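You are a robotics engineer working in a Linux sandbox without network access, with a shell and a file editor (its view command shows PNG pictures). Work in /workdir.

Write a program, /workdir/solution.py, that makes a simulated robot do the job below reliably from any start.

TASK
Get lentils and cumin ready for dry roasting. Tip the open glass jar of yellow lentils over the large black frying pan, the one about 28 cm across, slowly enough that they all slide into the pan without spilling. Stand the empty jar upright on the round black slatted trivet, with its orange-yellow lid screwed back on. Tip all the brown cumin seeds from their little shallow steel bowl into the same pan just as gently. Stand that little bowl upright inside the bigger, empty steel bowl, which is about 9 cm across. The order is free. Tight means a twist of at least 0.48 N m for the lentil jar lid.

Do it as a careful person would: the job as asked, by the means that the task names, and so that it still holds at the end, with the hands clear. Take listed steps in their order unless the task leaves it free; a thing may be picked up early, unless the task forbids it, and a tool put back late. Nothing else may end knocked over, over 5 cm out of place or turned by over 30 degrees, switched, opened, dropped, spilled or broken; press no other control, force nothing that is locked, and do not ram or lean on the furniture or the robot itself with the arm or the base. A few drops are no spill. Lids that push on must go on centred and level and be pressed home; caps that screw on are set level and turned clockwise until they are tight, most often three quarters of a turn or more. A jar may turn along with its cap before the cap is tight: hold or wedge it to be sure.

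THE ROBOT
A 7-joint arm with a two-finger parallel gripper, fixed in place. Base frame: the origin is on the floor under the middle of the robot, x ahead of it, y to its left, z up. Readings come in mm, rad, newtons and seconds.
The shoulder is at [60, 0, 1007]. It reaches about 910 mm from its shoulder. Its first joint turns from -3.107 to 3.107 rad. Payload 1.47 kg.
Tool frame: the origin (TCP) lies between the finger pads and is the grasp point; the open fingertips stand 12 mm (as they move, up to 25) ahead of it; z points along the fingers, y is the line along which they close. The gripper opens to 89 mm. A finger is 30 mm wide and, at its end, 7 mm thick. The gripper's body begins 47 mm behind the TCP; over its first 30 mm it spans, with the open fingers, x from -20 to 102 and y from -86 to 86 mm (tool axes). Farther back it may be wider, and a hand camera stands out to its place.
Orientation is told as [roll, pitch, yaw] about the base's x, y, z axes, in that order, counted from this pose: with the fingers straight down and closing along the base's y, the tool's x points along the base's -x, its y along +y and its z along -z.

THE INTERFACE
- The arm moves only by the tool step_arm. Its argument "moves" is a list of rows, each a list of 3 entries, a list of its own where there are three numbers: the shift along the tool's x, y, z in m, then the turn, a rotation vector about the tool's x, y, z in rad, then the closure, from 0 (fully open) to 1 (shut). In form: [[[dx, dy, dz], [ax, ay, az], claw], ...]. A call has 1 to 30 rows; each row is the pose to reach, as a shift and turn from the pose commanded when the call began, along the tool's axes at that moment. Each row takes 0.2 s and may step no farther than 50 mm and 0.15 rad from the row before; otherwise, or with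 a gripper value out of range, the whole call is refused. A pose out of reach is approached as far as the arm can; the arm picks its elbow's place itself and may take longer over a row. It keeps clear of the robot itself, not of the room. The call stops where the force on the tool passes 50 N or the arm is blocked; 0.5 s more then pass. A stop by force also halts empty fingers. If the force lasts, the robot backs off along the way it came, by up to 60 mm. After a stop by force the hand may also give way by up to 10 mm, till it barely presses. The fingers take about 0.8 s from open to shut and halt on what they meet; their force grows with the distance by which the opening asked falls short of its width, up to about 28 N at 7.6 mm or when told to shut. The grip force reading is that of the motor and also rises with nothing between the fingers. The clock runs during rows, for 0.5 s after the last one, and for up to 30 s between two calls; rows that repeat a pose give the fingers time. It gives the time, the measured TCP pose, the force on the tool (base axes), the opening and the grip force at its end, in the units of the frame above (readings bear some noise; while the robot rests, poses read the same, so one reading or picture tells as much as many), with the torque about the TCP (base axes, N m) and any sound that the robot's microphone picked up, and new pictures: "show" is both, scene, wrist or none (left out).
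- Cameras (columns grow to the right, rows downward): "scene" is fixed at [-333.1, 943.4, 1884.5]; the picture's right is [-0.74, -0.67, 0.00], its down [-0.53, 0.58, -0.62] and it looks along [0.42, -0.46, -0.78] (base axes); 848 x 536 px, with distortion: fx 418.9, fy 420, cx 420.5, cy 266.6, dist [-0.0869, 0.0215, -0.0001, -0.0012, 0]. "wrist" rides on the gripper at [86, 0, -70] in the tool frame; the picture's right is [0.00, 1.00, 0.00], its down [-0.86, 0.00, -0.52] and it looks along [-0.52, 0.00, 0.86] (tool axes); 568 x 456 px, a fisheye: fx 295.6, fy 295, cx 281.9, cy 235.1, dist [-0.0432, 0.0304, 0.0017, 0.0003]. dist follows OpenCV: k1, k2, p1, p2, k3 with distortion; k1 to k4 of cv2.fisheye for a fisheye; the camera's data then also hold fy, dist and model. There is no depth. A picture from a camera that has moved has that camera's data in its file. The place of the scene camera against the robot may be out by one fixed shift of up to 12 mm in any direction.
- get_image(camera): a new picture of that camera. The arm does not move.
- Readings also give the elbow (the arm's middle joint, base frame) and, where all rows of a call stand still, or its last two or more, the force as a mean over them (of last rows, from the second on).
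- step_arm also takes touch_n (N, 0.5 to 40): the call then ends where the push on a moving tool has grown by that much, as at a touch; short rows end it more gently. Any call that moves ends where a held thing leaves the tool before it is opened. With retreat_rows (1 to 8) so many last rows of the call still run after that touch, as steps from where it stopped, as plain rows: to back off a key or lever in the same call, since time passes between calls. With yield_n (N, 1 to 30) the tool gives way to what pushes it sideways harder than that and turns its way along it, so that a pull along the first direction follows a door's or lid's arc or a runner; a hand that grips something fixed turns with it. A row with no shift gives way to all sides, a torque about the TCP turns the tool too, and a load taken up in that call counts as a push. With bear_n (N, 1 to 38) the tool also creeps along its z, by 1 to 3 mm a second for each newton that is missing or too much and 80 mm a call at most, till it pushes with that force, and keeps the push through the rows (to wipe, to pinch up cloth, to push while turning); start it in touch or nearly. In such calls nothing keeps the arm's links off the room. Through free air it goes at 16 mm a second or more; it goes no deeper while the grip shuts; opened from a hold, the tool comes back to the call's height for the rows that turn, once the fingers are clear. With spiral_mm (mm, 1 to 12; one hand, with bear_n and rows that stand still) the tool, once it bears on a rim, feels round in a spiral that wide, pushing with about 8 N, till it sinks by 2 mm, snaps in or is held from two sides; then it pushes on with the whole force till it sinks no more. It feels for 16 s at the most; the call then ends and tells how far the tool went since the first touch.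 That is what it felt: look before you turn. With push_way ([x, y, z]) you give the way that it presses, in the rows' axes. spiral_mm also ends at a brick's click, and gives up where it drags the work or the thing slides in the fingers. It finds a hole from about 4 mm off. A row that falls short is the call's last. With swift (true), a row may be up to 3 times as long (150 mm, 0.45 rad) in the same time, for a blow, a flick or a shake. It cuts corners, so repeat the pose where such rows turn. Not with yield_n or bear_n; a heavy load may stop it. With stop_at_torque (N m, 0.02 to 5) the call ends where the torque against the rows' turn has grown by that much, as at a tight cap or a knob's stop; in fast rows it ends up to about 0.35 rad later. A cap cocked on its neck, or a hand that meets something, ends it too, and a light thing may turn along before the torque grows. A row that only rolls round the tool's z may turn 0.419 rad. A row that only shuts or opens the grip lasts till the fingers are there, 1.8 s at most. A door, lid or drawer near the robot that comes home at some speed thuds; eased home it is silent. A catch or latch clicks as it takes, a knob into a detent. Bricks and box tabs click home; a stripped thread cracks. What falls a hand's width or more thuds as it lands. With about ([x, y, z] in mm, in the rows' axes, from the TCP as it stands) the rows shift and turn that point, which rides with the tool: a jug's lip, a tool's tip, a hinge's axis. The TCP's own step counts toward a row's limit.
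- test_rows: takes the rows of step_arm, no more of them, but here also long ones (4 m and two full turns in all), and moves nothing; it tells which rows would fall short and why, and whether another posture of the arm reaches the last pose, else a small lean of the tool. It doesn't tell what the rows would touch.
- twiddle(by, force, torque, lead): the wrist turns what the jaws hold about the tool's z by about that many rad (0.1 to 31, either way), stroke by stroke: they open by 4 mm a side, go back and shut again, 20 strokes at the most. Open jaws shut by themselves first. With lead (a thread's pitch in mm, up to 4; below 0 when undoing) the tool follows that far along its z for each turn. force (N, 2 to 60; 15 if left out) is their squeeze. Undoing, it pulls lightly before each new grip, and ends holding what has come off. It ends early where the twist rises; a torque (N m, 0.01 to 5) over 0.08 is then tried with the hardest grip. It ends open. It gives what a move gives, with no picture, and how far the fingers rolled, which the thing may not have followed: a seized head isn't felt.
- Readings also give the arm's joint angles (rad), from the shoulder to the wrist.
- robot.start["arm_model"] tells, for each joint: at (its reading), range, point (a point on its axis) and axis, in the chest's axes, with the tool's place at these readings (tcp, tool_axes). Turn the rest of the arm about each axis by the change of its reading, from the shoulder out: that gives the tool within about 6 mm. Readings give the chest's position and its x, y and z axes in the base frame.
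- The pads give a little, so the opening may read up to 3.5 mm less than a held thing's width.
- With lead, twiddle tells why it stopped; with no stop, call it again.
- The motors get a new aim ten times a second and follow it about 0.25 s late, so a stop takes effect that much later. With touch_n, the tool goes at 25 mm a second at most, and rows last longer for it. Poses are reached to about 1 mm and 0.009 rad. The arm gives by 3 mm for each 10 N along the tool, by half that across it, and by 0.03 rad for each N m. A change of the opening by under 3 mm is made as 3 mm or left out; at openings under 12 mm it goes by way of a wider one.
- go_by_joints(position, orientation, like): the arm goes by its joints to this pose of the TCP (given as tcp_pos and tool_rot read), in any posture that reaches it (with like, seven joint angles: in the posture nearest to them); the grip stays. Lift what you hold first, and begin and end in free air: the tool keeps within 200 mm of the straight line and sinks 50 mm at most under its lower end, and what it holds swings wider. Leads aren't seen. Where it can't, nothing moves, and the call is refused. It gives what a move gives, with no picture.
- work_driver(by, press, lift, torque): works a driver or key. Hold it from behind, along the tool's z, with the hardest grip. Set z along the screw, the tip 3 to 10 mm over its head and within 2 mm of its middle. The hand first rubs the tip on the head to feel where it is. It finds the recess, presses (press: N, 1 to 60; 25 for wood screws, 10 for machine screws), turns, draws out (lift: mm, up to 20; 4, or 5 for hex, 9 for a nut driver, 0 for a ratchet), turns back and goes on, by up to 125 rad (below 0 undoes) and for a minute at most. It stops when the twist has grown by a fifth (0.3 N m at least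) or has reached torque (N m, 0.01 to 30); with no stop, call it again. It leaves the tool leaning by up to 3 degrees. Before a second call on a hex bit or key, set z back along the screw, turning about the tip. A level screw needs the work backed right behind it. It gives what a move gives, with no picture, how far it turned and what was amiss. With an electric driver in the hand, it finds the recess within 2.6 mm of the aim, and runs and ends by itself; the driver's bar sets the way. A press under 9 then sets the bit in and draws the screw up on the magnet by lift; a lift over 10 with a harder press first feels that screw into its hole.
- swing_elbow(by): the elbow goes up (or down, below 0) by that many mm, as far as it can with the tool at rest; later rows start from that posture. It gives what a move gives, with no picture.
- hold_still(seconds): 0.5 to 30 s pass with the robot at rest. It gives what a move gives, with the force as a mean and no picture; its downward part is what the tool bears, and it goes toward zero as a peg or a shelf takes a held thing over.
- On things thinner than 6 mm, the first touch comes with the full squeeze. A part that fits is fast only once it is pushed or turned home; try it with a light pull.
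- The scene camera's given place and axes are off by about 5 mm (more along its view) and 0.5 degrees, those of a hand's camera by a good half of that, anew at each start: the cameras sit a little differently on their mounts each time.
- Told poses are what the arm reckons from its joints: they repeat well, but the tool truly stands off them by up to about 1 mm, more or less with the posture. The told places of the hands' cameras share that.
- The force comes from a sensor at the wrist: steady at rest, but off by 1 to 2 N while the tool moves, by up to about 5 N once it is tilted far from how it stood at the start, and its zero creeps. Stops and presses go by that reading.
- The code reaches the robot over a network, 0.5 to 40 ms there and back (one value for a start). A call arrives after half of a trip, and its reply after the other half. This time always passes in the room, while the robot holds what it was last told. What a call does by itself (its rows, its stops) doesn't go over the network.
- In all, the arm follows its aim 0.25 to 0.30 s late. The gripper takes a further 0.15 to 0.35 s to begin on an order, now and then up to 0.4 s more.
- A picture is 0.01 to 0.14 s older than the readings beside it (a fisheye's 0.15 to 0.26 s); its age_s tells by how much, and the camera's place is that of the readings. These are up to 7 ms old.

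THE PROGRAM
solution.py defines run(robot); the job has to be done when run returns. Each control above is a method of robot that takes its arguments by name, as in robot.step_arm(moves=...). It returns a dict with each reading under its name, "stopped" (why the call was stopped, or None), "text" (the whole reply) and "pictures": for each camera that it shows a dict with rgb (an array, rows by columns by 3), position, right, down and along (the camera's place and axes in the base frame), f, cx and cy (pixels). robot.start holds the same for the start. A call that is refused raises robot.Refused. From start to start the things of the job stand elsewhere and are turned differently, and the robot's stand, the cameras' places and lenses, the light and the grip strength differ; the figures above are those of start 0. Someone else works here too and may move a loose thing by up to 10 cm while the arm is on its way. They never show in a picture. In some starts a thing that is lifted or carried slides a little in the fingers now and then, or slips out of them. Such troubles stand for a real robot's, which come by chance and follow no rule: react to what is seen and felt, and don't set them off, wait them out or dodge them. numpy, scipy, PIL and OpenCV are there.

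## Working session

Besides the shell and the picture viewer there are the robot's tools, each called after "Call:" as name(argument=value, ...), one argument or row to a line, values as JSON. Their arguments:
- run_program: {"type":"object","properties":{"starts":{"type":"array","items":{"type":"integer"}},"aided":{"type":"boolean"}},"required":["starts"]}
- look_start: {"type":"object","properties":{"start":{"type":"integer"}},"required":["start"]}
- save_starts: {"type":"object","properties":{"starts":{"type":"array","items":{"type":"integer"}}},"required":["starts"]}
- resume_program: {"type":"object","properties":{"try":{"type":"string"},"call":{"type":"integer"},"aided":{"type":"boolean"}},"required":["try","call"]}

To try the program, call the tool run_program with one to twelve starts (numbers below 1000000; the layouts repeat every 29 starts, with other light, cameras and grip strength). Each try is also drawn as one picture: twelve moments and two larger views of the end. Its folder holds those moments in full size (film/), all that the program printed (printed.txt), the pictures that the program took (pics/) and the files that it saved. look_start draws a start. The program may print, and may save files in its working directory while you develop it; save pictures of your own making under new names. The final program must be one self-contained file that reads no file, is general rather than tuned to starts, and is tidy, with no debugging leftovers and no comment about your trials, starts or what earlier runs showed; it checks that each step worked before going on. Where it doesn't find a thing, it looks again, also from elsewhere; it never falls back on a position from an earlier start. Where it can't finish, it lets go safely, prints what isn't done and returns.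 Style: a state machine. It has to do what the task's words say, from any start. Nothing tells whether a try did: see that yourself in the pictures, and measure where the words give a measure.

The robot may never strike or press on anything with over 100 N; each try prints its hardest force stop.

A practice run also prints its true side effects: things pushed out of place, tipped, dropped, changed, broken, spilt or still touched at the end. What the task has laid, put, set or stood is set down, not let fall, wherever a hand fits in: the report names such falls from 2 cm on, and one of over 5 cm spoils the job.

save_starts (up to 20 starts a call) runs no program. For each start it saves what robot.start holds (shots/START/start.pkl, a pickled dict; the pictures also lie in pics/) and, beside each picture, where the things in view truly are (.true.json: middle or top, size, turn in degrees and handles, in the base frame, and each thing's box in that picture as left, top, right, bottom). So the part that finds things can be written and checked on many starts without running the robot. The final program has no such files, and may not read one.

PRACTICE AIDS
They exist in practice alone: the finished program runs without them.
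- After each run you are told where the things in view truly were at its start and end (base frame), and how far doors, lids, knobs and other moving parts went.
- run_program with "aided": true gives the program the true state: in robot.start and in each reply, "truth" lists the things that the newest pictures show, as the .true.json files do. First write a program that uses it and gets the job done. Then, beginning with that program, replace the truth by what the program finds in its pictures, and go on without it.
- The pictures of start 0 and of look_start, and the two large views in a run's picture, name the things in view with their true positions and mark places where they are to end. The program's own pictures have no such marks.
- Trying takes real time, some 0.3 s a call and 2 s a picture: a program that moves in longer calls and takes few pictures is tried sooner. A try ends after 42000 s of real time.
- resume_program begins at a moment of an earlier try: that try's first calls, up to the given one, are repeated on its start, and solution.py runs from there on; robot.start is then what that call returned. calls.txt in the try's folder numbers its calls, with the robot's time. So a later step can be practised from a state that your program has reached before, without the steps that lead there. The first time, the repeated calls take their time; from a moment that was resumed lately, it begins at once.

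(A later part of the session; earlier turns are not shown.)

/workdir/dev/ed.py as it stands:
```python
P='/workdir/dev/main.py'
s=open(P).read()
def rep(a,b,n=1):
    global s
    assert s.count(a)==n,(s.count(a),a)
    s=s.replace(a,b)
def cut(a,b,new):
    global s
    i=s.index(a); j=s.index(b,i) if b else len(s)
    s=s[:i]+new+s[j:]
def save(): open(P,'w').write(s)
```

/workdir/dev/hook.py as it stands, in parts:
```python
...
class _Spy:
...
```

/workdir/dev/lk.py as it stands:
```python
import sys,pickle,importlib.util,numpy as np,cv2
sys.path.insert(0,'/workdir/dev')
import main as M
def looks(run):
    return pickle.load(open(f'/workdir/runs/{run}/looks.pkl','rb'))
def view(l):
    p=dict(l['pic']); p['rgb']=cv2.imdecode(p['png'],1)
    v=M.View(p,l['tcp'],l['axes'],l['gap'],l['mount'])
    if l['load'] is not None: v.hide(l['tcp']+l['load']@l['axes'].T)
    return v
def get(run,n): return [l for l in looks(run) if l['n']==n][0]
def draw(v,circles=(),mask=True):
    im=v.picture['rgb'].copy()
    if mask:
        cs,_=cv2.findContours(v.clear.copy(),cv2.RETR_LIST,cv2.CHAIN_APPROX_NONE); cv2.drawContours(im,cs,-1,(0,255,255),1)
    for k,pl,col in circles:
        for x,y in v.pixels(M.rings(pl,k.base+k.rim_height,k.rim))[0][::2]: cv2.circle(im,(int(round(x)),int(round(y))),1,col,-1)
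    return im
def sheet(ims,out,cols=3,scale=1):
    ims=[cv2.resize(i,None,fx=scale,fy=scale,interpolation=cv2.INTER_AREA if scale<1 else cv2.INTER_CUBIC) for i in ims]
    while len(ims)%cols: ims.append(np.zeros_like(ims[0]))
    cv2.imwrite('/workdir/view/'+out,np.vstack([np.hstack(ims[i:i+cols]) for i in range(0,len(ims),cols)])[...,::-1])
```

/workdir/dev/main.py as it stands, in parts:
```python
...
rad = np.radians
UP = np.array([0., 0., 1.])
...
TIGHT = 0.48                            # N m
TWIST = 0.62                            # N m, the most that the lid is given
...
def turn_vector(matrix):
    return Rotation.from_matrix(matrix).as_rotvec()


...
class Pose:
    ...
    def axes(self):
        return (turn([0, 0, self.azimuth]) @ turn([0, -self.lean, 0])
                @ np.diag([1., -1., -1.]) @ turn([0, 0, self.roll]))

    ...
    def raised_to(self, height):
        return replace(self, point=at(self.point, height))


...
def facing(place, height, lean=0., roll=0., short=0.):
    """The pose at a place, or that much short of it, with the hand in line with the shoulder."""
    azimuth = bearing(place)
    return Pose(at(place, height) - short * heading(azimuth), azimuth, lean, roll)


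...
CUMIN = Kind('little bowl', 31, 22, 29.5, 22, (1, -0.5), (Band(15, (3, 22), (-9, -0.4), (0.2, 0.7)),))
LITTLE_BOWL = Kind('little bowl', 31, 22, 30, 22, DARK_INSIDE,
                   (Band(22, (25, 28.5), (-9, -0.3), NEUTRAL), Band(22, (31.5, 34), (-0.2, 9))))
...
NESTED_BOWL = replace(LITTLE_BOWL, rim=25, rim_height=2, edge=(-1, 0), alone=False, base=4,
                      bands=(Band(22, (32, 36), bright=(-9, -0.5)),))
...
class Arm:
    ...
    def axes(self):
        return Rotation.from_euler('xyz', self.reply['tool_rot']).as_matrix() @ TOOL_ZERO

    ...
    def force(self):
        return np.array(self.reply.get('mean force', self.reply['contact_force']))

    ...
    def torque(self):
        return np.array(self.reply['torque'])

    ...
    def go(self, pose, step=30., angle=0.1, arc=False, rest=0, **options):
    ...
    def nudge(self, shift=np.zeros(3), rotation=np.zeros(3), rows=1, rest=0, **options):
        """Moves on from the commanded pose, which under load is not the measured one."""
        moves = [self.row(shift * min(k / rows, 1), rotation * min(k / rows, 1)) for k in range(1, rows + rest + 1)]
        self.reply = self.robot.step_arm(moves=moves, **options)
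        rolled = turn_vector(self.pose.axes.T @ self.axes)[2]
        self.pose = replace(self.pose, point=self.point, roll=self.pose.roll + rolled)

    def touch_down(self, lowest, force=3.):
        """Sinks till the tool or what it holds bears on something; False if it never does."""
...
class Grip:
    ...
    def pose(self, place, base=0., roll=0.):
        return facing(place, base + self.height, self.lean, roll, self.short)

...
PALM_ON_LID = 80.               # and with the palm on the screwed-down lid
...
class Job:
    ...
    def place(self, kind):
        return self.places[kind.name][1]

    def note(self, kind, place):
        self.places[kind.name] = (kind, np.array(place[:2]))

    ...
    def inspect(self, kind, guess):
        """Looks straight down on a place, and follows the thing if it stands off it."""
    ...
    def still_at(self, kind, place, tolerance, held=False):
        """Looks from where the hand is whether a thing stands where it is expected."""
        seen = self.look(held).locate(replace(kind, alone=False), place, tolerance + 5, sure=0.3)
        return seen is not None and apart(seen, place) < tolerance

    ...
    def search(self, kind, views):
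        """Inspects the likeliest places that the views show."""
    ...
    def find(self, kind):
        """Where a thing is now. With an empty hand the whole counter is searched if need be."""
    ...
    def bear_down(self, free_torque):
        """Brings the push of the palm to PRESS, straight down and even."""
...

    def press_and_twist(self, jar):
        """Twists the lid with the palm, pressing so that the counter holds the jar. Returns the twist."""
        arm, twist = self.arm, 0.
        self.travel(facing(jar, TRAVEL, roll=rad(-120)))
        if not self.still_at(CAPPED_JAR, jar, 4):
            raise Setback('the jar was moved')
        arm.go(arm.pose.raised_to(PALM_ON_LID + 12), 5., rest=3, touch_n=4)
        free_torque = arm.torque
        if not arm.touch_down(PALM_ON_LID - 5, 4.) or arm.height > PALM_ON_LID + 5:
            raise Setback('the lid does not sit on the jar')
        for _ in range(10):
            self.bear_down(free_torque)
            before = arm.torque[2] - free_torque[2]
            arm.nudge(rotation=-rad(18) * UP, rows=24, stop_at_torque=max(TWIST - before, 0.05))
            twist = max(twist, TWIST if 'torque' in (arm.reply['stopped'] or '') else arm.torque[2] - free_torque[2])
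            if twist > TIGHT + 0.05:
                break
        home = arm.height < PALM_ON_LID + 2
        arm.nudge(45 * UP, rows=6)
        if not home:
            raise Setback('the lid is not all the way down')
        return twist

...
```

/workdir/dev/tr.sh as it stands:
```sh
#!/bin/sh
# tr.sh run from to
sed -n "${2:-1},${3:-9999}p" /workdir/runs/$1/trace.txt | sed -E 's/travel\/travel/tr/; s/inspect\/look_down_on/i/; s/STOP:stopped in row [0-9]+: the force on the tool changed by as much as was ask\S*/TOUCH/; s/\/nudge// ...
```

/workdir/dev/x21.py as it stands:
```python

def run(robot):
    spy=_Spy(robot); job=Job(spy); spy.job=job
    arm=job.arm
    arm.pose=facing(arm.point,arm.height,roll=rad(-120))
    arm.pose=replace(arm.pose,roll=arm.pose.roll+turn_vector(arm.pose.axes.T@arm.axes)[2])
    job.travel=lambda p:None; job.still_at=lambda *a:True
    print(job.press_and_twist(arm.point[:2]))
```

```bash
cd /workdir && W=150 sh dev/tr.sh 043_start19 | sed -E 's/press_and_twist//; s/q\[[^]]*\]//'
```

```text
0 look start jar [520,-48,976] y137 t0; pan [450,538,958] y90 t0; trivet [458,-403,924] y-103 t0; cumin [552,86,926] y53 t0; steel [432,240,935] y99 t
1 247s /go [521.5,-49.6,1007.5] F[-0.2,0.1,0.4] T0.0 g88.8    | 
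2 248s /touch_down [521.5,-49.5,1007.4] F[-0.2,0.1,0.5] T-0.01 g88.8    | 
3 251s /touch_down [521.9,-49.6,995.3] F[-0.9,0.0,1.1] T0.0 g88.8  TOUCH  | 
4 252s /touch_down [521.9,-49.6,995.2] F[-0.7,0.1,2.6] T0.0 g88.8    | 
5 253s /bear_down [522.3,-49.3,994.8] F[-5.0,0.9,17.4] T0.01 g88.8    | 
6 255s /bear_down [522.5,-48.9,994.8] F[-9.2,1.5,30.5] T0.0 g88.8    | 
7 257s /bear_down [522.6,-48.5,994.6] F[-9.2,1.7,41.0] T-0.06 g88.8    | 
8 259s /bear_down [522.6,-48.4,994.5] F[-3.8,1.0,43.0] T-0.05 g88.8    | 
9 260s /bear_down [523.1,-49.0,996.5] F[-2.1,-0.3,4.8] T-0.04 g88.8  STOP:stopped in row 5: the force
10 262s /bear_down [523.1,-48.9,995.6] F[-8.6,0.0,19.0] T-0.1 g88.8   ['stops so far: 1,the hardest a
11 264s /bear_down [522.8,-48.6,995.2] F[-9.6,0.7,32.7] T-0.11 g88.8   ['stops so far: 1,the hardest 
12 265s /bear_down [522.7,-48.8,994.6] F[-10.6,0.1,39.7] T0.04 g88.8   ['stops so far: 1,the hardest 
13 267s /bear_down [522.8,-48.3,994.2] F[-5.5,0.5,42.1] T-0.09 g88.8   ['stops so far: 1,the hardest a
14 268s /bear_down [523.2,-48.3,995.9] F[-3.0,-1.0,5.8] T-0.06 g88.8  STOP:stopped in row 6: the forc
15 270s /bear_down [523.7,-48.6,995.6] F[-8.5,0.5,19.1] T-0.1 g88.8   ['stops so far: 2,the hardest a
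16 272s /bear_down [523.4,-48.9,995.2] F[-9.1,-0.2,32.6] T-0.02 g88.8   ['stops so far: 2,the hardest
17 274s /bear_down [523.3,-48.7,994.4] F[-6.9,-1.2,37.1] T0.1 g88.8   ['stops so far: 2,the hardest a
18 275s /bear_down [524.0,-48.3,995.8] F[-2.3,0.0,4.5] T-0.03 g88.8  STOP:stopped in row 6: the force
19 277s /bear_down [524.3,-48.3,995.5] F[-6.5,1.6,18.7] T-0.1 g88.8   ['stops so far: 3,the hardest a
20 279s /bear_down [524.3,-48.4,995.3] F[-9.7,1.1,33.4] T-0.03 g88.8   ['stops so far: 3,the hardest 
21 280s /bear_down [524.2,-48.2,994.8] F[-5.6,0.4,38.8] T-0.02 g89.2   ['stops so far: 3,the hardest 
22 282s /bear_down [524.2,-48.3,994.3] F[-6.2,0.9,43.1] T-0.04 g89.2   ['stops so far: 3,the hardest 
23 284s /bear_down [524.0,-48.1,994.1] F[-5.8,0.5,45.5] T-0.03 g89.2   ['stops so far: 3,the hardest a
24 286s /bear_down [524.0,-48.1,994.1] F[-2.8,0.7,44.9] T-0.04 g89.2   ['stops so far: 3,the hardest a
25 294s  [523.8,-48.7,994.0] F[-3.1,-1.1,44.9] T0.38 g88.8   ['stops so far: 3,the hardest at 57 N'] |
26 296s /bear_down [523.7,-48.6,995.7] F[-3.8,-0.5,6.1] T-0.03 g88.8  STOP:stopped in row 4: the forc
27 298s /bear_down [524.0,-48.8,995.5] F[-8.9,0.5,19.6] T-0.13 g88.8   ['stops so far: 4,the hardest 
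28 299s /bear_down [524.0,-48.7,994.6] F[-9.1,0.3,33.1] T-0.03 g88.8   ['stops so far: 4,the hardest 
29 301s /bear_down [524.0,-48.6,994.5] F[-6.3,0.9,40.7] T0.02 g88.8   ['stops so far: 4,the hardest a
30 303s /bear_down [524.0,-48.4,994.1] F[-7.9,0.4,42.8] T-0.02 g89.2   ['stops so far: 4,the hardest 
31 304s /bear_down [523.9,-48.4,994.1] F[-1.5,-0.4,42.9] T-0.03 g89.2   ['stops so far: 4,the hardest
32 306s /bear_down [524.1,-48.4,994.2] F[-4.0,0.3,46.5] T-0.03 g89.2   ['stops so far: 4,the hardest a
33 308s /bear_down [524.0,-48.4,994.2] F[-1.3,0.9,46.0] T-0.04 g89.2   ['stops so far: 4,the hardest a
34 312s  [523.9,-49.0,995.8] F[-1.6,0.4,5.3] T0.01 g88.8  STOP:stopped in row 15: the force on the too
35 314s /bear_down [524.3,-49.3,995.5] F[-9.3,1.5,20.4] T-0.13 g88.8   ['stops so far: 5,the hardest 
36 316s /bear_down [524.6,-49.6,994.8] F[-9.2,1.2,33.7] T-0.15 g88.8   ['stops so far: 5,the hardest 
37 317s /bear_down [524.6,-49.5,994.6] F[-8.5,1.0,41.9] T0.01 g88.8   ['stops so far: 5,the hardest a
38 319s /bear_down [524.7,-49.3,994.4] F[-4.5,-0.5,40.7] T0.02 g89.2   ['stops so far: 5,the hardest 
39 321s /bear_down [524.7,-49.1,994.3] F[-5.4,0.4,43.8] T-0.01 g89.2   ['stops so far: 5,the hardest a
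40 322s /bear_down [524.5,-49.0,994.1] F[-3.3,0.6,44.8] T-0.02 g89.2   ['stops so far: 5,the hardest a
41 324s /bear_down [524.5,-49.0,994.1] F[-0.1,-0.5,45.4] T0.0 g89.2   ['stops so far: 5,the hardest at
42 326s /bear_down [524.3,-49.0,994.1] F[-1.1,-0.4,45.6] T-0.01 g89.2   ['stops so far: 5,the hardest 
43 328s /bear_down [524.3,-48.9,994.0] F[-2.6,0.3,47.5] T-0.01 g89.2   ['stops so far: 5,the hardest a
44 329s /bear_down [524.2,-48.9,994.1] F[0.3,0.4,46.6] T-0.02 g89.2   ['stops so far: 5,the hardest at
45 331s  [524.5,-49.3,995.6] F[-0.8,0.2,5.1] T0.02 g88.8  STOP:stopped in row 5: the force on the tool
46 333s /bear_down [524.9,-49.5,995.2] F[-8.8,0.9,20.4] T-0.11 g88.8   ['stops so far: 6,the hardest a
47 335s /bear_down [524.8,-49.4,994.9] F[-9.5,0.9,33.9] T-0.03 g88.8   ['stops so far: 6,the hardest 
48 336s /bear_down [524.9,-49.4,994.7] F[-6.5,1.1,39.4] T0.03 g88.8   ['stops so far: 6,the hardest a
49 338s /bear_down [524.9,-49.3,994.4] F[-6.0,-0.9,42.9] T0.01 g89.2   ['stops so far: 6,the hardest a
50 340s /bear_down [524.9,-49.1,994.4] F[-2.6,0.3,44.4] T-0.03 g89.2   ['stops so far: 6,the hardest a
51 342s /bear_down [525.0,-49.1,994.4] F[-3.0,0.3,45.0] T-0.03 g89.2   ['stops so far: 6,the hardest a
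52 343s /bear_down [525.1,-49.3,994.2] F[-2.0,0.8,46.2] T-0.04 g89.2   ['stops so far: 6,the hardest a
53 352s  [524.9,-49.3,994.2] F[-3.9,-1.3,45.6] T0.43 g89.2   ['stops so far: 6,the hardest at 58 N'] 
54 354s /bear_down [524.9,-49.3,994.2] F[-2.4,0.4,45.3] T0.28 g89.2   ['stops so far: 6,the hardest a
55 356s /bear_down [524.7,-49.4,995.6] F[-3.9,-0.3,6.8] T-0.01 g88.8  STOP:stopped in row 6: the force
56 357s /bear_down [524.9,-49.5,995.2] F[-5.6,1.3,19.0] T-0.05 g88.8   ['stops so far: 7,the hardest a
57 359s /bear_down [525.1,-49.7,994.8] F[-10.8,1.2,33.2] T-0.05 g88.8   ['stops so far: 7,the hardest
58 361s /bear_down [525.1,-49.9,994.7] F[-7.4,0.6,40.3] T-0.03 g88.8   ['stops so far: 7,the hardest 
59 362s /bear_down [525.2,-49.8,994.4] F[-5.5,0.1,41.1] T-0.03 g89.2   ['stops so far: 7,the hardest 
60 364s /bear_down [525.2,-49.7,994.4] F[-4.5,0.5,44.6] T-0.07 g89.2   ['stops so far: 7,the hardest 
61 366s /bear_down [525.2,-49.7,994.4] F[-0.3,-0.7,44.1] T-0.04 g89.2   ['stops so far: 7,the hardest
62 367s /bear_down [525.4,-49.6,995.7] F[-4.3,0.4,7.3] T-0.03 g88.8  STOP:stopped in row 5: the force 
63 369s /bear_down [525.4,-49.5,995.5] F[-8.6,0.9,20.1] T-0.05 g88.8   ['stops so far: 8,the hardest a
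64 371s /bear_down [525.6,-49.6,994.8] F[-8.7,0.9,33.5] T-0.04 g88.8   ['stops so far: 8,the hardest 
65 373s /bear_down [525.3,-49.7,994.6] F[-8.1,0.7,40.8] T-0.03 g88.8   ['stops so far: 8,the hardest 
66 374s /bear_down [525.4,-49.6,994.5] F[-6.4,-0.6,42.6] T0.03 g89.2   ['stops so far: 8,the hardest 
67 376s /bear_down [525.4,-49.5,994.3] F[-1.7,0.8,41.9] T-0.05 g89.2   ['stops so far: 8,the hardest a
68 378s /bear_down [525.6,-49.5,994.3] F[-4.1,0.8,45.9] T-0.05 g89.2   ['stops so far: 8,the hardest a
69 379s /bear_down [525.8,-49.5,995.7] F[-3.3,-0.2,5.8] T-0.03 g88.8  STOP:stopped in row 3: the force
70 380s /bear_down [525.8,-49.6,995.3] F[-9.0,0.3,20.5] T-0.04 g88.8   ['stops so far: 9,the hardest 
71 382s /bear_down [526.1,-49.4,995.2] F[-8.5,0.3,33.6] T-0.03 g88.8   ['stops so far: 9,the hardest 
72 384s /bear_down [525.8,-49.5,994.8] F[-8.7,2.0,41.1] T-0.07 g89.2   ['stops so far: 9,the hardest a
73 386s /bear_down [526.1,-49.4,994.2] F[-6.8,-0.4,42.4] T-0.03 g89.2   ['stops so far: 9,the hardest 
74 388s  [526.9,-49.2,995.6] F[-4.1,-0.4,7.4] T0.01 g88.8  STOP:stopped in row 6: the force on the too
75 390s /bear_down [526.9,-49.2,995.2] F[-8.0,0.5,20.2] T0.0 g88.8   ['stops so far: 10,the hardest at
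76 392s /bear_down [527.1,-49.4,995.1] F[-8.2,0.4,33.6] T0.0 g89.2   ['stops so far: 10,the hardest at
77 393s /bear_down [526.8,-49.4,994.9] F[-8.5,1.9,40.9] T-0.05 g89.2   ['stops so far: 10,the hardest 
78 395s /bear_down [526.8,-49.5,994.7] F[-7.3,0.6,43.4] T-0.03 g89.2   ['stops so far: 10,the hardest 
79 397s /bear_down [526.5,-49.5,994.3] F[-3.7,0.4,43.1] T-0.03 g89.6   ['stops so far: 10,the hardest 
80 398s /bear_down [526.6,-49.5,994.2] F[-3.5,0.6,44.6] T-0.03 g89.6   ['stops so far: 10,the hardest 
81 400s /bear_down [526.6,-49.4,994.2] F[-0.3,-0.5,45.3] T-0.02 g89.6   ['stops so far: 10,the hardest
82 402s /bear_down [526.6,-49.4,994.2] F[-0.4,-0.4,45.3] T-0.02 g89.6   ['stops so far: 10,the hardest
83 404s /bear_down [526.5,-49.3,994.2] F[-1.6,0.0,45.4] T-0.02 g89.6   ['stops so far: 10,the hardest 
84 405s /bear_down [526.5,-49.3,994.2] F[-2.0,0.0,47.0] T-0.02 g89.6   ['stops so far: 10,the hardest 
85 412s  [527.1,-48.8,995.7] F[-4.2,0.6,7.2] T-0.01 g88.8  STOP:stopped in row 20: the torque grew by
86 414s  [527.3,-48.7,1039.3] F[-0.1,0.3,0.2] T-0.03 g88.8   ['stops so far: 10,the hardest at 58 N']
```

```bash
cd /workdir && grep -E "(lid|jar) \[" runs/042_start19/trace.txt | sed -n '1,200p' | grep -E "cap_jar|tighten|stand_jar" | sed -E 's/^([0-9]+) .*(look [a-z_]*|s [a-z_]*)[^|;]*(\| )?/\1 /' | cut -c1-200 | tail -20; echo; cat runs/043_start19/trace.txt | head -1; grep -c . runs/043_start19/trace.txt; tail -2 runs/043_start19/trace.txt | cut -c1-400
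```

```text
95 lid [438, -41, 1079] y172 t19
97 lid [519, -48, 1077] y171 t1
99 lid [519, -48, 1053] y172 t0
101 jar [518, -49, 977] y-169 t0; lid [519, -49, 1037] y172 t0
106 jar [522, -45, 976] y176 t0; lid [522, -45, 1036] y112 t0
107 jar [523, -47, 977] y169 t0; lid [523, -47, 1036] y52 t0
108 jar [522, -48, 976] y165 t0; lid [522, -48, 1035] y-8 t0
109 jar [521, -50, 976] y159 t0; lid [521, -50, 1035] y-68 t0
110 jar [520, -48, 976] y138 t0; lid [520, -48, 1034] y-128 t0
138 jar [521, -47, 976] y121 t0; lid [521, -47, 1034] y-144 t0
148 jar [522, -48, 976] y114 t0; lid [522, -48, 1034] y-161 t0
150 jar [522, -48, 977] y107 t0; lid [522, -48, 1034] y-168 t0
164 jar [523, -48, 977] y98 t0; lid [523, -48, 1034] y-178 t0
179 jar [524, -48, 977] y93 t0; lid [524, -48, 1034] y177 t0
208 jar [525, -46, 976] y77 t0; lid [525, -46, 1034] y161 t0
209 lid [524, -47, 1034] y159 t0
221 jar [524, -47, 980] y75 t0; lid [524, -47, 1037] y159 t0
238 jar [524, -47, 1010] y75 t0; lid [524, -47, 1068] y158 t0
239 jar [459, -403, 1009] y36 t0; lid [460, -403, 1066] y119 t0
243 jar [459, -403, 995] y36 t0; lid [459, -403, 1052] y119 t0

0 look start jar [520, -48, 976] y137 t0; pan [450, 538, 958] y90 t0; trivet [458, -403, 924] y-103 t0; cumin [552, 86, 926] y53 t0; steel [432, 240, 935] y99 t0; lid [520, -48, 1034] y-128 t0
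87
85 412s press_and_twist/nudge [527.1, -48.8, 995.7] F[-4.2, 0.6, 7.2] T-0.01 g88.8 q[0.4, -0.0, -0.5, 2.0, -0.0, 1.2, -1.0] STOP:stopped in row 20: the torque grew by the amount asked; the commanded  ['stops so far: 10, the hardest at 58 N'] | jar [524, -46, 977] y89 t0; lid [524, -46, 1034] y173 t0
86 414s press_and_twist/nudge [527.3, -48.7, 1039.3] F[-0.1, 0.3, 0.2] T-0.03 g88.8 q[0.4, -0.1, -0.5, 1.9, -0.0, 1.3, -1.0]  ['stops so far: 10, the hardest at 58 N'] | 
```

```bash
cd /workdir && grep -E "(lid|jar) \[" runs/043_start19/trace.txt | sed -E "s/^([0-9]+) [0-9]+s [^ ]* \[[^]]*\] (F\[[^]]*\] T[^ ]*) .*\| /\1 \2 /" | cut -c1-160; python - <<'E'
import glob,re
for d in sorted(glob.glob('/workdir/runs/03[5-7]_*')+glob.glob('/workdir/runs/042_*')):
    J=L=None; out=[]; q=None
    for l in open(d+'/trace.txt'):
        m=re.search(r'jar \[[^]]*\] y(-?\d+)',l); 
        if m: J=int(m[1])
        m=re.search(r'lid \[[^]]*\] y(-?\d+)',l)
        if m: L=int(m[1])
        if 'press_and_twist/go' in l or 'press_and_twist/nudge' in l:
            out.append(((L-J)%360,J)); q=re.search(r'q\[([^]]*)\]',l)[1].split(',')[2]
    if out: print(d[-11:],q,[(a-out[0][0],(b-out[0][1]+180)%360-180) for a,b in out[1:]])
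E
```

```text
0 look start jar [520, -48, 976] y137 t0; pan [450, 538, 958] y90 t0; trivet [458, -403, 924] y-103 t0; cumin [552, 86, 926] y53 t0; steel [432, 240, 935] y99 t
9 F[-2.1, -0.3, 4.8] T-0.04 lid [522, -49, 1035] y-128 t1
25 F[-3.1, -1.1, 44.9] T0.38 jar [521, -48, 976] y130 t0; lid [521, -48, 1034] y-145 t0
34 F[-1.6, 0.4, 5.3] T0.01 jar [521, -48, 976] y122 t0; lid [521, -48, 1034] y-153 t0
45 F[-0.8, 0.2, 5.1] T0.02 lid [522, -48, 1034] y-155 t0
46 F[-8.8, 0.9, 20.4] T-0.11 jar [522, -48, 977] y120 t0
53 F[-3.9, -1.3, 45.6] T0.43 jar [522, -48, 976] y104 t0; lid [522, -48, 1034] y-172 t0
74 F[-4.1, -0.4, 7.4] T0.01 jar [524, -48, 977] y101 t0; lid [524, -48, 1034] y-175 t0
85 F[-4.2, 0.6, 7.2] T-0.01 jar [524, -46, 977] y89 t0; lid [524, -46, 1034] y173 t0
/035_start1  -0.6 [(-11, 0), (-9, -2)]
/035_start3  -0.2 [(-9, -2), (-9, -2)]
/035_start4  -0.3 [(-10, -3), (-10, -3)]
/035_start5  -0.1 [(-10, 0), (-10, 0)]
/035_start6  -0.3 [(-8, -2), (-8, -2)]
/035_start7  -0.5 [(-14, -2), (-14, -2)]
036_start10  -0.3 [(-10, 0), (-10, 0)]
036_start11  -0.5 [(-11, 0), (-11, 0)]
036_start12  -0.1 [(-10, -6), (-8, -8)]
036_start13  -0.3 [(-10, 0), (-10, 0)]
036_start14  -0.0 [(-9, 0), (-9, 0)]
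036_start15  -0.2 [(-10, 0), (-10, 0)]
/036_start8  -0.3 [(-11, 0), (-11, 0)]
/036_start9  -0.2 [(-11, 0), (-11, 0)]
037_start15  -0.1 [(-10, 0), (-10, 0)]
037_start16  0.6 [(-10, -2), (-10, -2)]
037_start17  -0.2 [(-8, -2), (-8, -2)]
037_start18  -0.3 [(-11, 0), (-11, 0)]
037_start20  -0.0 [(-13, -2), (-13, -2)]
037_start21  -0.1 [(-8, -8), (-8, -12), (-8, -12), (-8, -12), (-10, -16), (-10, -16)]
037_start22  -0.3 [(-10, 0), (-10, 0)]
037_start23  -0.2 [(-10, 0), (-10, 0)]
037_start24  -0.2 [(-15, 0), (-15, 0)]
037_start25  -0.1 [(-11, 0), (-11, 0)]
037_start26  -0.2 [(-9, -6), (-10, -7)]
037_start28  -0.3 [(-10, -3), (-10, -3)]
042_start16  -0.0 [(-9, -2), (-9, -2)]
042_start17  -0.2 [(-9, -2), (-9, -2)]
042_start19  -0.5 [(1, -17), (-9, -24), (-9, -31), (-10, -40), (-10, -45), (-10, -45), (-10, -61), (-12, -61)]
042_start20  -0.1 [(-12, -2), (-12, -2)]
042_start22  -0.3 [(-10, 0), (-10, 0)]
042_start23  -0.2 [(-11, -2), (-11, -2)]
042_start24  -0.2 [(-11, -2), (-11, -2)]
042_start26  -0.1 [(-12, -2), (-12, -2)]
042_start27  -0.0 [(-11, 0), (-9, -2)]
/042_start3  -0.2 [(-10, 0), (-10, 0)]
```

```bash
cd /workdir && cat > /tmp/e.py <<'E'
import sys; sys.path.insert(0,'/workdir/dev')
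import ed
ed.rep("""        for _ in range(10):
            self.bear_down(free_torque)
            before = arm.torque[2] - free_torque[2]
            arm.nudge(rotation=-rad(18) * UP, rows=24, stop_at_torque=max(TWIST - before, 0.05))
            twist = max(twist, TWIST if 'torque' in (arm.reply['stopped'] or '') else arm.torque[2] - free_torque[2])
            if twist > TIGHT + 0.05:
                break
""","""        for aim in np.linspace(TWIST, TIGHT, 7).repeat(2)[:10]:     # a jar that slides lets less through
            self.bear_down(free_torque)
            before = arm.torque[2] - free_torque[2]
            arm.nudge(rotation=-rad(18) * UP, rows=24, stop_at_torque=max(aim - before, 0.05))
            reached = 'torque' in (arm.reply['stopped'] or '')
            twist = max(twist, aim if reached else arm.torque[2] - free_torque[2])
            if twist > TIGHT + 0.04:
                break
""")
ed.rep("np.linspace(TWIST, TIGHT, 7).repeat(2)[:10]:  ","[TWIST] * 2 + [TIGHT + 0.06] * 8:  ")
ed.rep("if twist < TIGHT + 0.03:","if twist < TIGHT + 0.02:")
ed.save()
E
python /tmp/e.py; cat dev/main.py dev/hook.py dev/x21.py > solution.py; grep -n "press_and_twist/still_at" runs/042_start{16,27,3}/trace.txt runs/037_start21/trace.txt | cut -c1-100
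```

```text
runs/042_start16/trace.txt:104:103 look tighten_lid/press_and_twist/still_at/look 
runs/042_start27/trace.txt:101:100 look tighten_lid/press_and_twist/still_at/look 
runs/042_start3/trace.txt:126:125 look tighten_lid/press_and_twist/still_at/look 
runs/037_start21/trace.txt:102:101 look tighten_lid/press_and_twist/still_at/look 
```

Call:
resume_program(
  try="runs/042_start16",
  call=103,
  aided=true,
)

```text
start 16: the program ran to its end; ended at 258 s after 18 calls; force stops 0; side effects: none; picture: runs/044_start16/film.png
truly, at the start (base frame, mm): lentil jar middle [444.0, 468.0, 976.0], turned -126.0 degrees; frying pan middle [44.0, 734.0, 958.0], turned 135.0 degrees; trivet middle [692.0, 68.0, 924.0], turned 159.0 degrees; cumin bowl middle [336.0, 540.0, 926.0], turned 38.0 degrees; steel serving bowl middle [265.0, 415.0, 935.0], turned -46.0 degrees
truly, at the end (base frame, mm): lentil jar middle [486.0, 392.0, 976.0], turned 175.0 degrees; frying pan middle [44.0, 734.0, 958.0], turned 135.0 degrees; trivet middle [692.0, 68.0, 924.0], turned 159.0 degrees; cumin bowl middle [336.0, 540.0, 926.0], turned 38.0 degrees; steel serving bowl middle [265.0, 415.0, 935.0], turned -46.0 degrees; lentil jar lid middle [486.0, 392.0, 1034.0], turned -121.0 degrees; measuring teaspoon middle [559.0, 529.0, 917.0], turned -107.0 degrees; quarter teaspoon middle [517.0, 558.0, 916.0], turned -113.0 degrees; garam masala cup middle [685.0, 401.0, 937.0], turned -45.0 degrees; ground coriander cup middle [682.0, 465.0, 937.0], turned -45.0 degrees; salt cup middle [741.0, 371.0, 937.0], turned -45.0 degrees; spare spice cup middle [739.0, 435.0, 937.0], turned -45.0 degrees; round spice box middle [739.0, 435.0, 943.0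], turned -45.0 degrees; dried chilli middle [394.0, 632.0, 922.0], turned -31.0 degrees; peppercorns cup middle [736.0, 499.0, 937.0], turned -45.0 degrees; dried chilli middle [437.0, 662.0, 922.0], turned 73.0 degrees
truly, parts that move: top right drawer unit pan drawer slides from 0 (shut) to 475 (open) mm: 0 at the start, 0 to 0 on the way, 0 at the end; front right knob turns from 0 (shut) to 180 (open) degrees: 0 at the start, 0 to 0 on the way, 0 at the end; front right coil turns from 0 (shut) to 100 (open) degrees: -0 at the start, -0 to -0 on the way, -0 at the end; back right knob turns from 0 (shut) to 180 (open) degrees: 0 at the start, 0 to 0 on the way, 0 at the end
0.62
```

Call:
resume_program(
  try="runs/037_start21",
  call=101,
  aided=true,
)

```text
start 21: the program ran to its end; ended at 286 s after 33 calls; force stops 2, the hardest at 56 N; side effects: none; picture: runs/045_start21/film.png
truly, at the start (base frame, mm): lentil jar middle [359.0, 440.0, 976.0], turned 143.0 degrees; frying pan middle [-62.0, 769.0, 958.0], turned 135.0 degrees; trivet middle [543.0, 215.0, 924.0], turned 50.0 degrees; cumin bowl middle [279.0, 537.0, 926.0], turned 102.0 degrees; steel serving bowl middle [148.0, 472.0, 935.0], turned 115.0 degrees; lentil jar lid middle [261.0, 403.0, 922.0], turned -45.0 degrees
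truly, at the end (base frame, mm): lentil jar middle [382.0, 372.0, 976.0], turned 76.0 degrees; frying pan middle [-62.0, 769.0, 958.0], turned 135.0 degrees; trivet middle [543.0, 215.0, 924.0], turned 50.0 degrees; cumin bowl middle [279.0, 537.0, 926.0], turned 102.0 degrees; steel serving bowl middle [148.0, 472.0, 935.0], turned 115.0 degrees; lentil jar lid middle [382.0, 372.0, 1034.0], turned -79.0 degrees; garam masala cup middle [579.0, 436.0, 937.0], turned -45.0 degrees; measuring teaspoon middle [453.0, 565.0, 917.0], turned -107.0 degrees; quarter teaspoon middle [411.0, 594.0, 916.0], turned -113.0 degrees; ground coriander cup middle [576.0, 500.0, 937.0], turned -45.0 degrees; salt cup middle [635.0, 407.0, 937.0], turned -45.0 degrees; spare spice cup middle [633.0, 470.0, 937.0], turned -45.0 degrees; round spice box middle [633.0, 470.0, 943.0], turned -45.0 degrees; peppercorns cup middle [630.0, 534.0, 937.0], turned -45.0 degrees; turmeric cup middle [689.0, 441.0, 937.0], turned -45.0 degrees; dried chilli middle [288.0, 667.0, 922.0], turned -31.0 degrees
truly, parts that move: top right drawer unit pan drawer slides from 0 (shut) to 475 (open) mm: 0 at the start, 0 to 0 on the way, 0 at the end; front right knob turns from 0 (shut) to 180 (open) degrees: 0 at the start, 0 to 0 on the way, 0 at the end; front right coil turns from 0 (shut) to 100 (open) degrees: -0 at the start, -0 to -0 on the way, -0 at the end; back right knob turns from 0 (shut) to 180 (open) degrees: 0 at the start, 0 to 0 on the way, 0 at the end
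0.62
```

Call:
resume_program(
  try="runs/042_start19",
  call=119,
  aided=true,
)

```text
start 19: the program ran to its end; ended at 315 s after 36 calls; force stops 3, the hardest at 59 N; side effects: none; picture: runs/046_start19/film.png
truly, at the start (base frame, mm): lentil jar middle [398.0, -69.0, 976.0], turned -175.0 degrees; frying pan middle [450.0, 538.0, 958.0], turned 90.0 degrees; trivet middle [458.0, -403.0, 924.0], turned -103.0 degrees; cumin bowl middle [552.0, 86.0, 926.0], turned 53.0 degrees; steel serving bowl middle [432.0, 240.0, 935.0], turned 99.0 degrees; lentil jar lid middle [420.0, 50.0, 922.0], turned -90.0 degrees
truly, at the end (base frame, mm): lentil jar middle [522.0, -48.0, 976.0], turned 124.0 degrees; frying pan middle [450.0, 538.0, 958.0], turned 90.0 degrees; trivet middle [458.0, -403.0, 924.0], turned -103.0 degrees; cumin bowl middle [552.0, 86.0, 926.0], turned 53.0 degrees; lentil jar lid middle [522.0, -48.0, 1034.0], turned -152.0 degrees; garam masala cup middle [668.0, -151.0, 937.0], turned -90.0 degrees; measuring teaspoon middle [670.0, 28.0, 917.0], turned -152.0 degrees; quarter teaspoon middle [660.0, 79.0, 916.0], turned -158.0 degrees; ground coriander cup middle [711.0, -104.0, 937.0], turned -90.0 degrees; salt cup middle [686.0, -212.0, 937.0], turned -90.0 degrees; spare spice cup middle [730.0, -165.0, 937.0], turned -90.0 degrees; round spice box middle [730.0, -165.0, 943.0], turned -90.0 degrees; peppercorns cup middle [773.0, -118.0, 937.0], turned -90.0 degrees; turmeric cup middle [749.0, -226.0, 937.0], turned -90.0 degrees; dried chilli middle [626.0, 218.0, 922.0], turned -76.0 degrees; dried chilli middle [678.0, 209.0, 922.0], turned 28.0 degrees
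0.63
```

```bash
cd /workdir && for r in 045_start21 046_start19; do cat runs/$r/trace.txt | sed -E 's/press_and_twist//; s/q\[[^]]*\]//; s/\[.stops so far[^]]*\]//; s/stopped in row//' | cut -c1-170; done
```

```text
0 look start jar [382, 371, 976] y83 t0; pan [-62, 769, 958] y135 t0; trivet [543, 215, 924] y50 t0; cumin [279, 537, 926] y102 t0; steel [148, 472, 935] y115 t0; lid [38
1 223s /go [380.9, 372.8, 1007.0] F[-0.3, 0.3, 0.3] T0.0 g88.9    | 
2 224s /touch_down/nudge [380.9, 372.8, 1007.0] F[-0.3, 0.3, 0.4] T0.0 g88.9    | 
3 226s /touch_down/nudge [381.3, 372.7, 994.8] F[-0.8, -0.1, 0.8] T-0.02 g88.9  STOP: 8: the force on the tool changed by as much as was aske  | 
4 227s /touch_down/nudge [381.3, 372.6, 994.6] F[-0.6, 0.0, 2.4] T-0.01 g88.9    | 
5 229s /bear_down/nudge [381.4, 373.1, 994.3] F[-3.0, -1.9, 16.1] T-0.04 g88.9    | 
6 231s /bear_down/nudge [380.9, 373.1, 994.3] F[-4.8, -3.6, 27.7] T-0.05 g88.9    | 
7 233s /bear_down/nudge [380.9, 373.3, 994.1] F[-5.6, -5.4, 39.3] T-0.01 g88.9    | 
8 235s /bear_down/nudge [380.6, 373.4, 994.0] F[-5.1, -3.8, 42.7] T-0.02 g88.9    | 
9 236s /bear_down/nudge [380.5, 373.4, 993.9] F[-3.8, -3.1, 43.3] T0.0 g88.9    | 
10 238s /bear_down/nudge [380.5, 373.4, 993.9] F[-2.1, -0.9, 44.3] T0.0 g88.9    | 
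11 240s /bear_down/nudge [380.5, 373.6, 993.9] F[-4.1, -2.9, 45.4] T0.01 g88.9    | 
12 242s /bear_down/nudge [380.5, 373.6, 993.9] F[-0.7, -0.5, 44.7] T0.02 g88.9    | 
13 244s /bear_down/nudge [380.5, 373.7, 993.8] F[-0.8, -0.9, 46.3] T0.02 g88.9    | 
14 245s /bear_down/nudge [380.5, 373.6, 993.8] F[0.3, 1.3, 45.6] T0.02 g88.9    | 
15 255s /nudge [381.0, 373.4, 993.8] F[1.1, -1.1, 45.7] T0.47 g88.9    | jar [382, 371, 976] y77 t0; lid [382, 371, 1034] y-78 t0
16 255s /bear_down/nudge [381.7, 373.3, 995.4] F[-1.3, -1.3, 4.2] T-0.02 g88.9  STOP: 1: the force on the tool passed its limit at 56 N (the   | 
17 257s /bear_down/nudge [381.7, 373.3, 995.0] F[-5.0, -4.3, 16.5] T-0.12 g88.9    | 
18 259s /bear_down/nudge [381.8, 373.4, 994.5] F[-6.8, -6.5, 30.1] T-0.02 g88.9    | 
19 261s /bear_down/nudge [381.9, 373.4, 994.1] F[-2.9, -5.1, 36.4] T-0.02 g88.9    | 
20 262s /bear_down/nudge [381.7, 373.4, 994.3] F[-3.0, -3.4, 41.4] T0.05 g88.9    | 
21 264s /bear_down/nudge [382.1, 373.9, 995.4] F[-1.7, -1.7, 4.8] T-0.02 g88.9  STOP: 6: the force on the tool passed its limit at 54 N (the   | 
22 266s /bear_down/nudge [382.0, 373.6, 994.9] F[-4.2, -4.2, 17.0] T-0.07 g88.9    | 
23 268s /bear_down/nudge [382.3, 373.7, 994.7] F[-5.3, -6.0, 29.0] T-0.03 g88.9    | 
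24 269s /bear_down/nudge [382.3, 373.6, 994.4] F[-5.4, -5.3, 37.9] T0.03 g88.9    | 
25 271s /bear_down/nudge [382.1, 374.1, 994.0] F[-4.4, -6.1, 42.6] T0.02 g88.9    | 
26 273s /bear_down/nudge [381.9, 374.0, 993.9] F[-3.7, -3.1, 42.9] T0.0 g88.9    | 
27 275s /bear_down/nudge [381.9, 374.0, 993.9] F[-2.1, -1.0, 43.8] T-0.01 g88.9    | 
28 277s /bear_down/nudge [381.8, 374.0, 993.8] F[-2.3, -2.9, 45.1] T0.02 g88.9    | 
29 278s /bear_down/nudge [381.8, 374.0, 993.8] F[-1.0, -0.9, 46.0] T0.0 g88.9    | 
30 280s /bear_down/nudge [381.7, 374.0, 993.8] F[-0.9, -0.8, 45.9] T-0.01 g88.9    | 
31 282s /bear_down/nudge [381.6, 374.1, 993.7] F[-1.4, -0.7, 46.7] T0.01 g88.9    | 
32 284s /nudge [382.1, 374.3, 995.4] F[-1.8, -1.4, 4.4] T-0.01 g88.9  STOP: 4: the torque grew by the amount asked; the commanded p  | 
33 286s /nudge [382.1, 374.6, 1038.7] F[-0.2, 0.4, -0.3] T-0.01 g88.9    | 
0 look start jar [520, -48, 976] y137 t0; pan [450, 538, 958] y90 t0; trivet [458, -403, 924] y-103 t0; cumin [552, 86, 926] y53 t0; steel [432, 240, 935] y99 t0; lid [52
1 247s /go [521.7, -49.5, 1007.2] F[-0.2, 0.0, 0.4] T-0.01 g88.8    | 
2 248s /touch_down/nudge [521.8, -49.5, 1007.2] F[-0.2, 0.0, 0.5] T-0.01 g88.8    | 
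3 251s /touch_down/nudge [521.5, -49.8, 995.5] F[-0.8, -0.1, 1.1] T0.0 g88.8  STOP: 8: the force on the tool changed by as much as was aske  | 
4 252s /touch_down/nudge [521.5, -49.8, 995.4] F[-0.7, 0.1, 2.6] T-0.01 g88.8    | 
5 254s /bear_down/nudge [521.9, -49.5, 995.0] F[-6.0, 0.8, 17.5] T0.02 g88.8    | 
6 255s /bear_down/nudge [522.3, -49.1, 994.4] F[-9.5, 1.5, 30.5] T0.0 g88.8    | 
7 257s /bear_down/nudge [522.5, -48.9, 994.3] F[-8.5, 1.0, 40.9] T-0.01 g88.8    | 
8 259s /bear_down/nudge [522.3, -48.8, 994.1] F[-4.0, 1.2, 42.7] T-0.12 g88.8    | 
9 260s /bear_down/nudge [522.3, -48.9, 994.1] F[-5.1, 1.2, 44.6] T-0.06 g88.8    | 
10 261s /bear_down/nudge [523.1, -48.8, 996.1] F[-2.4, -0.6, 5.2] T-0.05 g88.8  STOP: 3: the force on the tool passed its limit at 53 N (the   | 
11 263s /bear_down/nudge [522.8, -49.2, 995.5] F[-6.1, 0.3, 18.0] T-0.14 g88.8    | 
12 265s /bear_down/nudge [523.0, -49.2, 995.0] F[-9.7, 0.9, 32.7] T-0.32 g88.8    | 
13 266s /bear_down/nudge [523.1, -48.8, 994.5] F[-6.8, -0.3, 39.4] T-0.08 g88.8    | 
14 269s /bear_down/nudge [523.5, -49.0, 995.8] F[-3.0, -0.4, 5.5] T-0.07 g88.8  STOP: 6: the force on the tool passed its limit at 54 N (the   | 
15 270s /bear_down/nudge [524.0, -49.3, 995.5] F[-8.5, 0.5, 19.2] T-0.1 g88.8    | 
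16 272s /bear_down/nudge [523.9, -49.3, 995.2] F[-8.7, -0.1, 32.6] T-0.02 g88.8    | 
17 274s /bear_down/nudge [524.0, -49.1, 995.1] F[-7.8, 0.7, 41.5] T0.02 g88.8    | 
18 276s /bear_down/nudge [523.6, -49.1, 994.4] F[-6.9, -0.2, 42.6] T-0.03 g88.8    | 
19 277s /bear_down/nudge [523.5, -49.0, 994.3] F[-4.5, 0.8, 43.6] T-0.06 g88.8    | 
20 279s /bear_down/nudge [523.5, -48.8, 994.3] F[-2.6, 0.9, 44.4] T-0.05 g88.8    | 
21 281s /bear_down/nudge [523.6, -48.6, 994.2] F[-0.6, 0.9, 45.4] T-0.04 g88.8    | 
22 282s /bear_down/nudge [523.6, -48.6, 994.2] F[-0.6, 0.8, 45.4] T-0.04 g88.8    | 
23 284s /bear_down/nudge [523.5, -48.6, 994.2] F[-2.7, 1.0, 47.1] T-0.03 g88.8    | 
24 286s /bear_down/nudge [523.5, -48.6, 994.2] F[-2.1, -0.8, 48.4] T-0.01 g88.8    | 
25 289s /nudge [524.1, -50.1, 995.5] F[-3.0, -0.1, 5.4] T-0.04 g88.8  STOP: 12: the force on the tool passed its limit at 59 N (the  | jar [522, -49, 977] y133 t0; lid [5
26 291s /bear_down/nudge [524.3, -50.3, 995.1] F[-7.3, 0.0, 19.2] T-0.12 g88.8    | 
27 293s /bear_down/nudge [524.9, -50.4, 994.7] F[-9.5, 1.2, 33.4] T-0.05 g88.8    | 
28 295s /bear_down/nudge [524.9, -50.5, 994.5] F[-4.6, -0.1, 36.0] T0.11 g88.8    | 
29 296s /bear_down/nudge [525.1, -50.1, 994.3] F[-6.6, 0.8, 44.4] T-0.08 g88.8    | 
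30 298s /bear_down/nudge [525.0, -50.0, 994.2] F[-4.5, 0.4, 45.4] T-0.05 g88.8    | 
31 300s /bear_down/nudge [524.9, -49.9, 994.2] F[-3.6, 0.7, 46.3] T-0.05 g88.8    | 
32 302s /bear_down/nudge [524.9, -49.9, 994.2] F[0.8, -0.5, 45.2] T-0.01 g88.8    | 
33 303s /bear_down/nudge [524.7, -49.7, 994.4] F[-0.8, -0.6, 45.0] T-0.01 g88.8    | 
34 305s /bear_down/nudge [524.7, -49.7, 994.4] F[-2.4, 0.8, 47.0] T-0.04 g88.8    | 
35 313s /nudge [524.8, -49.0, 994.3] F[-0.7, 0.2, 46.3] T0.62 g88.8    | jar [522, -48, 976] y125 t0; lid [522, -48, 1034] y-151 t0
36 315s /nudge [518.4, -49.2, 1008.9] F[-0.4, 0.2, 0.4] T-0.02 g88.8    | 
```

```bash
cd /workdir && cat > dev/x22.py <<'E'

def run(robot):
    spy=_Spy(robot); job=Job(spy); spy.job=job
    arm=job.arm
    arm.pose=facing(arm.point,arm.height,roll=rad(-120))
    arm.pose=replace(arm.pose,roll=arm.pose.roll+turn_vector(arm.pose.axes.T@arm.axes)[2])
    arm.go(arm.pose.raised_to(PALM_ON_LID + 12), 5., rest=3, touch_n=4)
    free=arm.torque
    arm.touch_down(PALM_ON_LID - 5, 4.); job.bear_down(free)
    for k in range(16):
        arm.nudge(rotation=-rad(1.3)*UP,rows=3,rest=1,show='wrist')
        T={x['name']:x['yaw'] for x in arm.reply['truth']}
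        print(k,round(np.degrees(arm.pose.roll),1),arm.force.round(1),round(arm.torque[2]-free[2],2),T.get('lentil jar'),T.get('lentil jar lid'),arm.reply['stopped'])
        if arm.reply['stopped']: break
    arm.nudge(45*UP,rows=6,show='wrist'); T={x['name']:x['yaw'] for x in arm.reply['truth']}; print(T.get('lentil jar'),T.get('lentil jar lid'))
E
cat dev/main.py dev/hook.py dev/x22.py > solution.py
```

```text
(no output)
```

Call:
resume_program(
  try="runs/042_start16",
  call=103,
  aided=true,
)

```text
start 16: the program ran to its end; ended at 272 s after 32 calls; force stops 0; side effects: none; picture: runs/047_start16/film.png
truly, at the start (base frame, mm): lentil jar middle [444.0, 468.0, 976.0], turned -126.0 degrees; frying pan middle [44.0, 734.0, 958.0], turned 135.0 degrees; trivet middle [692.0, 68.0, 924.0], turned 159.0 degrees; cumin bowl middle [336.0, 540.0, 926.0], turned 38.0 degrees; steel serving bowl middle [265.0, 415.0, 935.0], turned -46.0 degrees
truly, at the end (base frame, mm): lentil jar middle [485.0, 391.0, 976.0], turned 167.0 degrees; frying pan middle [44.0, 734.0, 958.0], turned 135.0 degrees; trivet middle [692.0, 68.0, 924.0], turned 159.0 degrees; cumin bowl middle [336.0, 540.0, 926.0], turned 38.0 degrees; steel serving bowl middle [265.0, 415.0, 935.0], turned -46.0 degrees; lentil jar lid middle [485.0, 391.0, 1034.0], turned -130.0 degrees; measuring teaspoon middle [559.0, 529.0, 917.0], turned -107.0 degrees; quarter teaspoon middle [517.0, 558.0, 916.0], turned -113.0 degrees; garam masala cup middle [685.0, 401.0, 937.0], turned -45.0 degrees; ground coriander cup middle [682.0, 465.0, 937.0], turned -45.0 degrees; salt cup middle [741.0, 371.0, 937.0], turned -45.0 degrees; spare spice cup middle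 [739.0, 435.0, 937.0], turned -45.0 degrees; round spice box middle [739.0, 435.0, 943.0], turned -45.0 degrees; dried chilli middle [394.0, 632.0, 922.0], turned -31.0 degrees; peppercorns cup middle [736.0, 499.0, 937.0], turned -45.0 degrees; dried chilli middle [437.0, 662.0, 922.0], turned 73.0 degrees
0 -119.4 [ 0.6 -0.4 46.7] 0.21 176.0 -112.0 None
1 -118.4 [ 0.8 -0.4 46.9] 0.3 176.0 -113.0 None
2 -116.9 [ 0.8 -0.4 46.8] 0.35 176.0 -114.0 None
3 -115.8 [ 0.9 -0.5 46.7] 0.38 176.0 -115.0 None
4 -114.7 [ 1.  -0.5 46.6] 0.41 176.0 -116.0 None
5 -113.2 [ 1.1 -0.6 46.8] 0.47 176.0 -117.0 None
6 -111.9 [ 0.9 -0.6 46.9] 0.49 176.0 -119.0 None
7 -111.0 [ 0.9 -0.6 46.9] 0.52 176.0 -120.0 None
8 -109.8 [ 0.8 -0.5 46.7] 0.55 175.0 -121.0 None
9 -108.5 [-0.8 -1.3 47.1] 0.58 175.0 -122.0 None
10 -106.9 [-1.9 -0.7 46.9] 0.48 173.0 -123.0 None
11 -106.0 [-1.9 -0.8 47. ] 0.58 173.0 -124.0 None
12 -104.5 [-2. -1. 47.] 0.58 172.0 -125.0 None
13 -103.2 [-0.6 -0.2 46.8] 0.54 170.0 -127.0 None
14 -101.8 [-1.7 -1.  47.1] 0.49 169.0 -128.0 None
15 -100.9 [-1.7 -1.2 47.1] 0.58 168.0 -129.0 None
167.0 -130.0
```

```bash
cd /workdir && cat > /tmp/e.py <<'E'
import sys; sys.path.insert(0,'/workdir/dev')
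import ed
ed.rep("""        kind = self.places[CUMIN.name][0]
        if kind is NESTED_BOWL:
            return self.nest_bowl
        self.note(CUMIN if kind is LITTLE_BOWL else LITTLE_BOWL, self.place(kind))     # the look to try next
        bowl = self.find(kind)
""","""        kind = self.places[CUMIN.name][0]
        if kind is NESTED_BOWL:
            return self.nest_bowl
        try:
            bowl = self.find(kind)
        except Setback:     # it looks different full and empty
            kind = CUMIN if kind is LITTLE_BOWL else LITTLE_BOWL
            bowl = self.find(kind)
""")
ed.rep("""        return noted is kind and self.inspect(kind, place) is not None and self.still_at(support, self.place(kind), tolerance)
""","""        return (noted is kind and self.inspect(kind, place) is not None
                and self.still_at(support, self.place(kind), tolerance))
""")
ed.save()
E
python /tmp/e.py; awk 'length>120{print FILENAME":"FNR": "length}' dev/main.py; python -m pyflakes dev/main.py 2>&1 | head; python - <<'E'
import re,ast
s=open('/workdir/dev/main.py').read()
t=ast.parse(s)
names=set()
for n in ast.walk(t):
    if isinstance(n,(ast.FunctionDef,ast.ClassDef)): names.add(n.name)
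for n in t.body:
    if isinstance(n,ast.Assign):
        for x in ast.walk(n.targets[0]):
            if isinstance(x,ast.Name): names.add(x.id)
    if isinstance(n,(ast.Import,ast.ImportFrom)):
        for a in n.names: names.add(a.asname or a.name)
for k in sorted(names):
    if len(re.findall(r'\b'+k+r'\b',s))<2: print('unused',k)
E
cat dev/fin.py; ls runs/042_start19/pics | tail -6; ls runs/042_start19/film
```

```text
python3.13: No module named pyflakes
# fin.py PREFIX : sheet of the last look at the steel bowl / pan for each start of a run
import sys,glob; sys.path.insert(0,'/workdir/dev')
from lk import *
ims=[]
for d in sorted(glob.glob(f'/workdir/runs/{sys.argv[1]}_start*/looks.pkl')):
    run=d.split('/')[-2]; L=looks(run)
    l=([l for l in L if l['tag'].startswith('nest_bowl/stands_on/inspect')] or L)[-1]
    im=cv2.imdecode(l['pic']['png'],1)[:290].copy(); cv2.putText(im,run,(200,280),0,0.7,(255,0,0),2); ims.append(im)
sheet(ims,'a.png',3,0.9)
356_wrist.json
356_wrist.png
358_wrist.json
358_wrist.png
359_wrist.json
359_wrist.png
00_0s.png
01_28s.png
02_57s.png
03_80s.png
04_108s.png
05_146s.png
06_183s.png
07_236s.png
08_293s.png
09_364s.png
10_454s.png
11_550s.png
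```

```bash
cd /workdir && cp dev/main.py solution.py && python -c "import solution"
```

```text
(no output)
```

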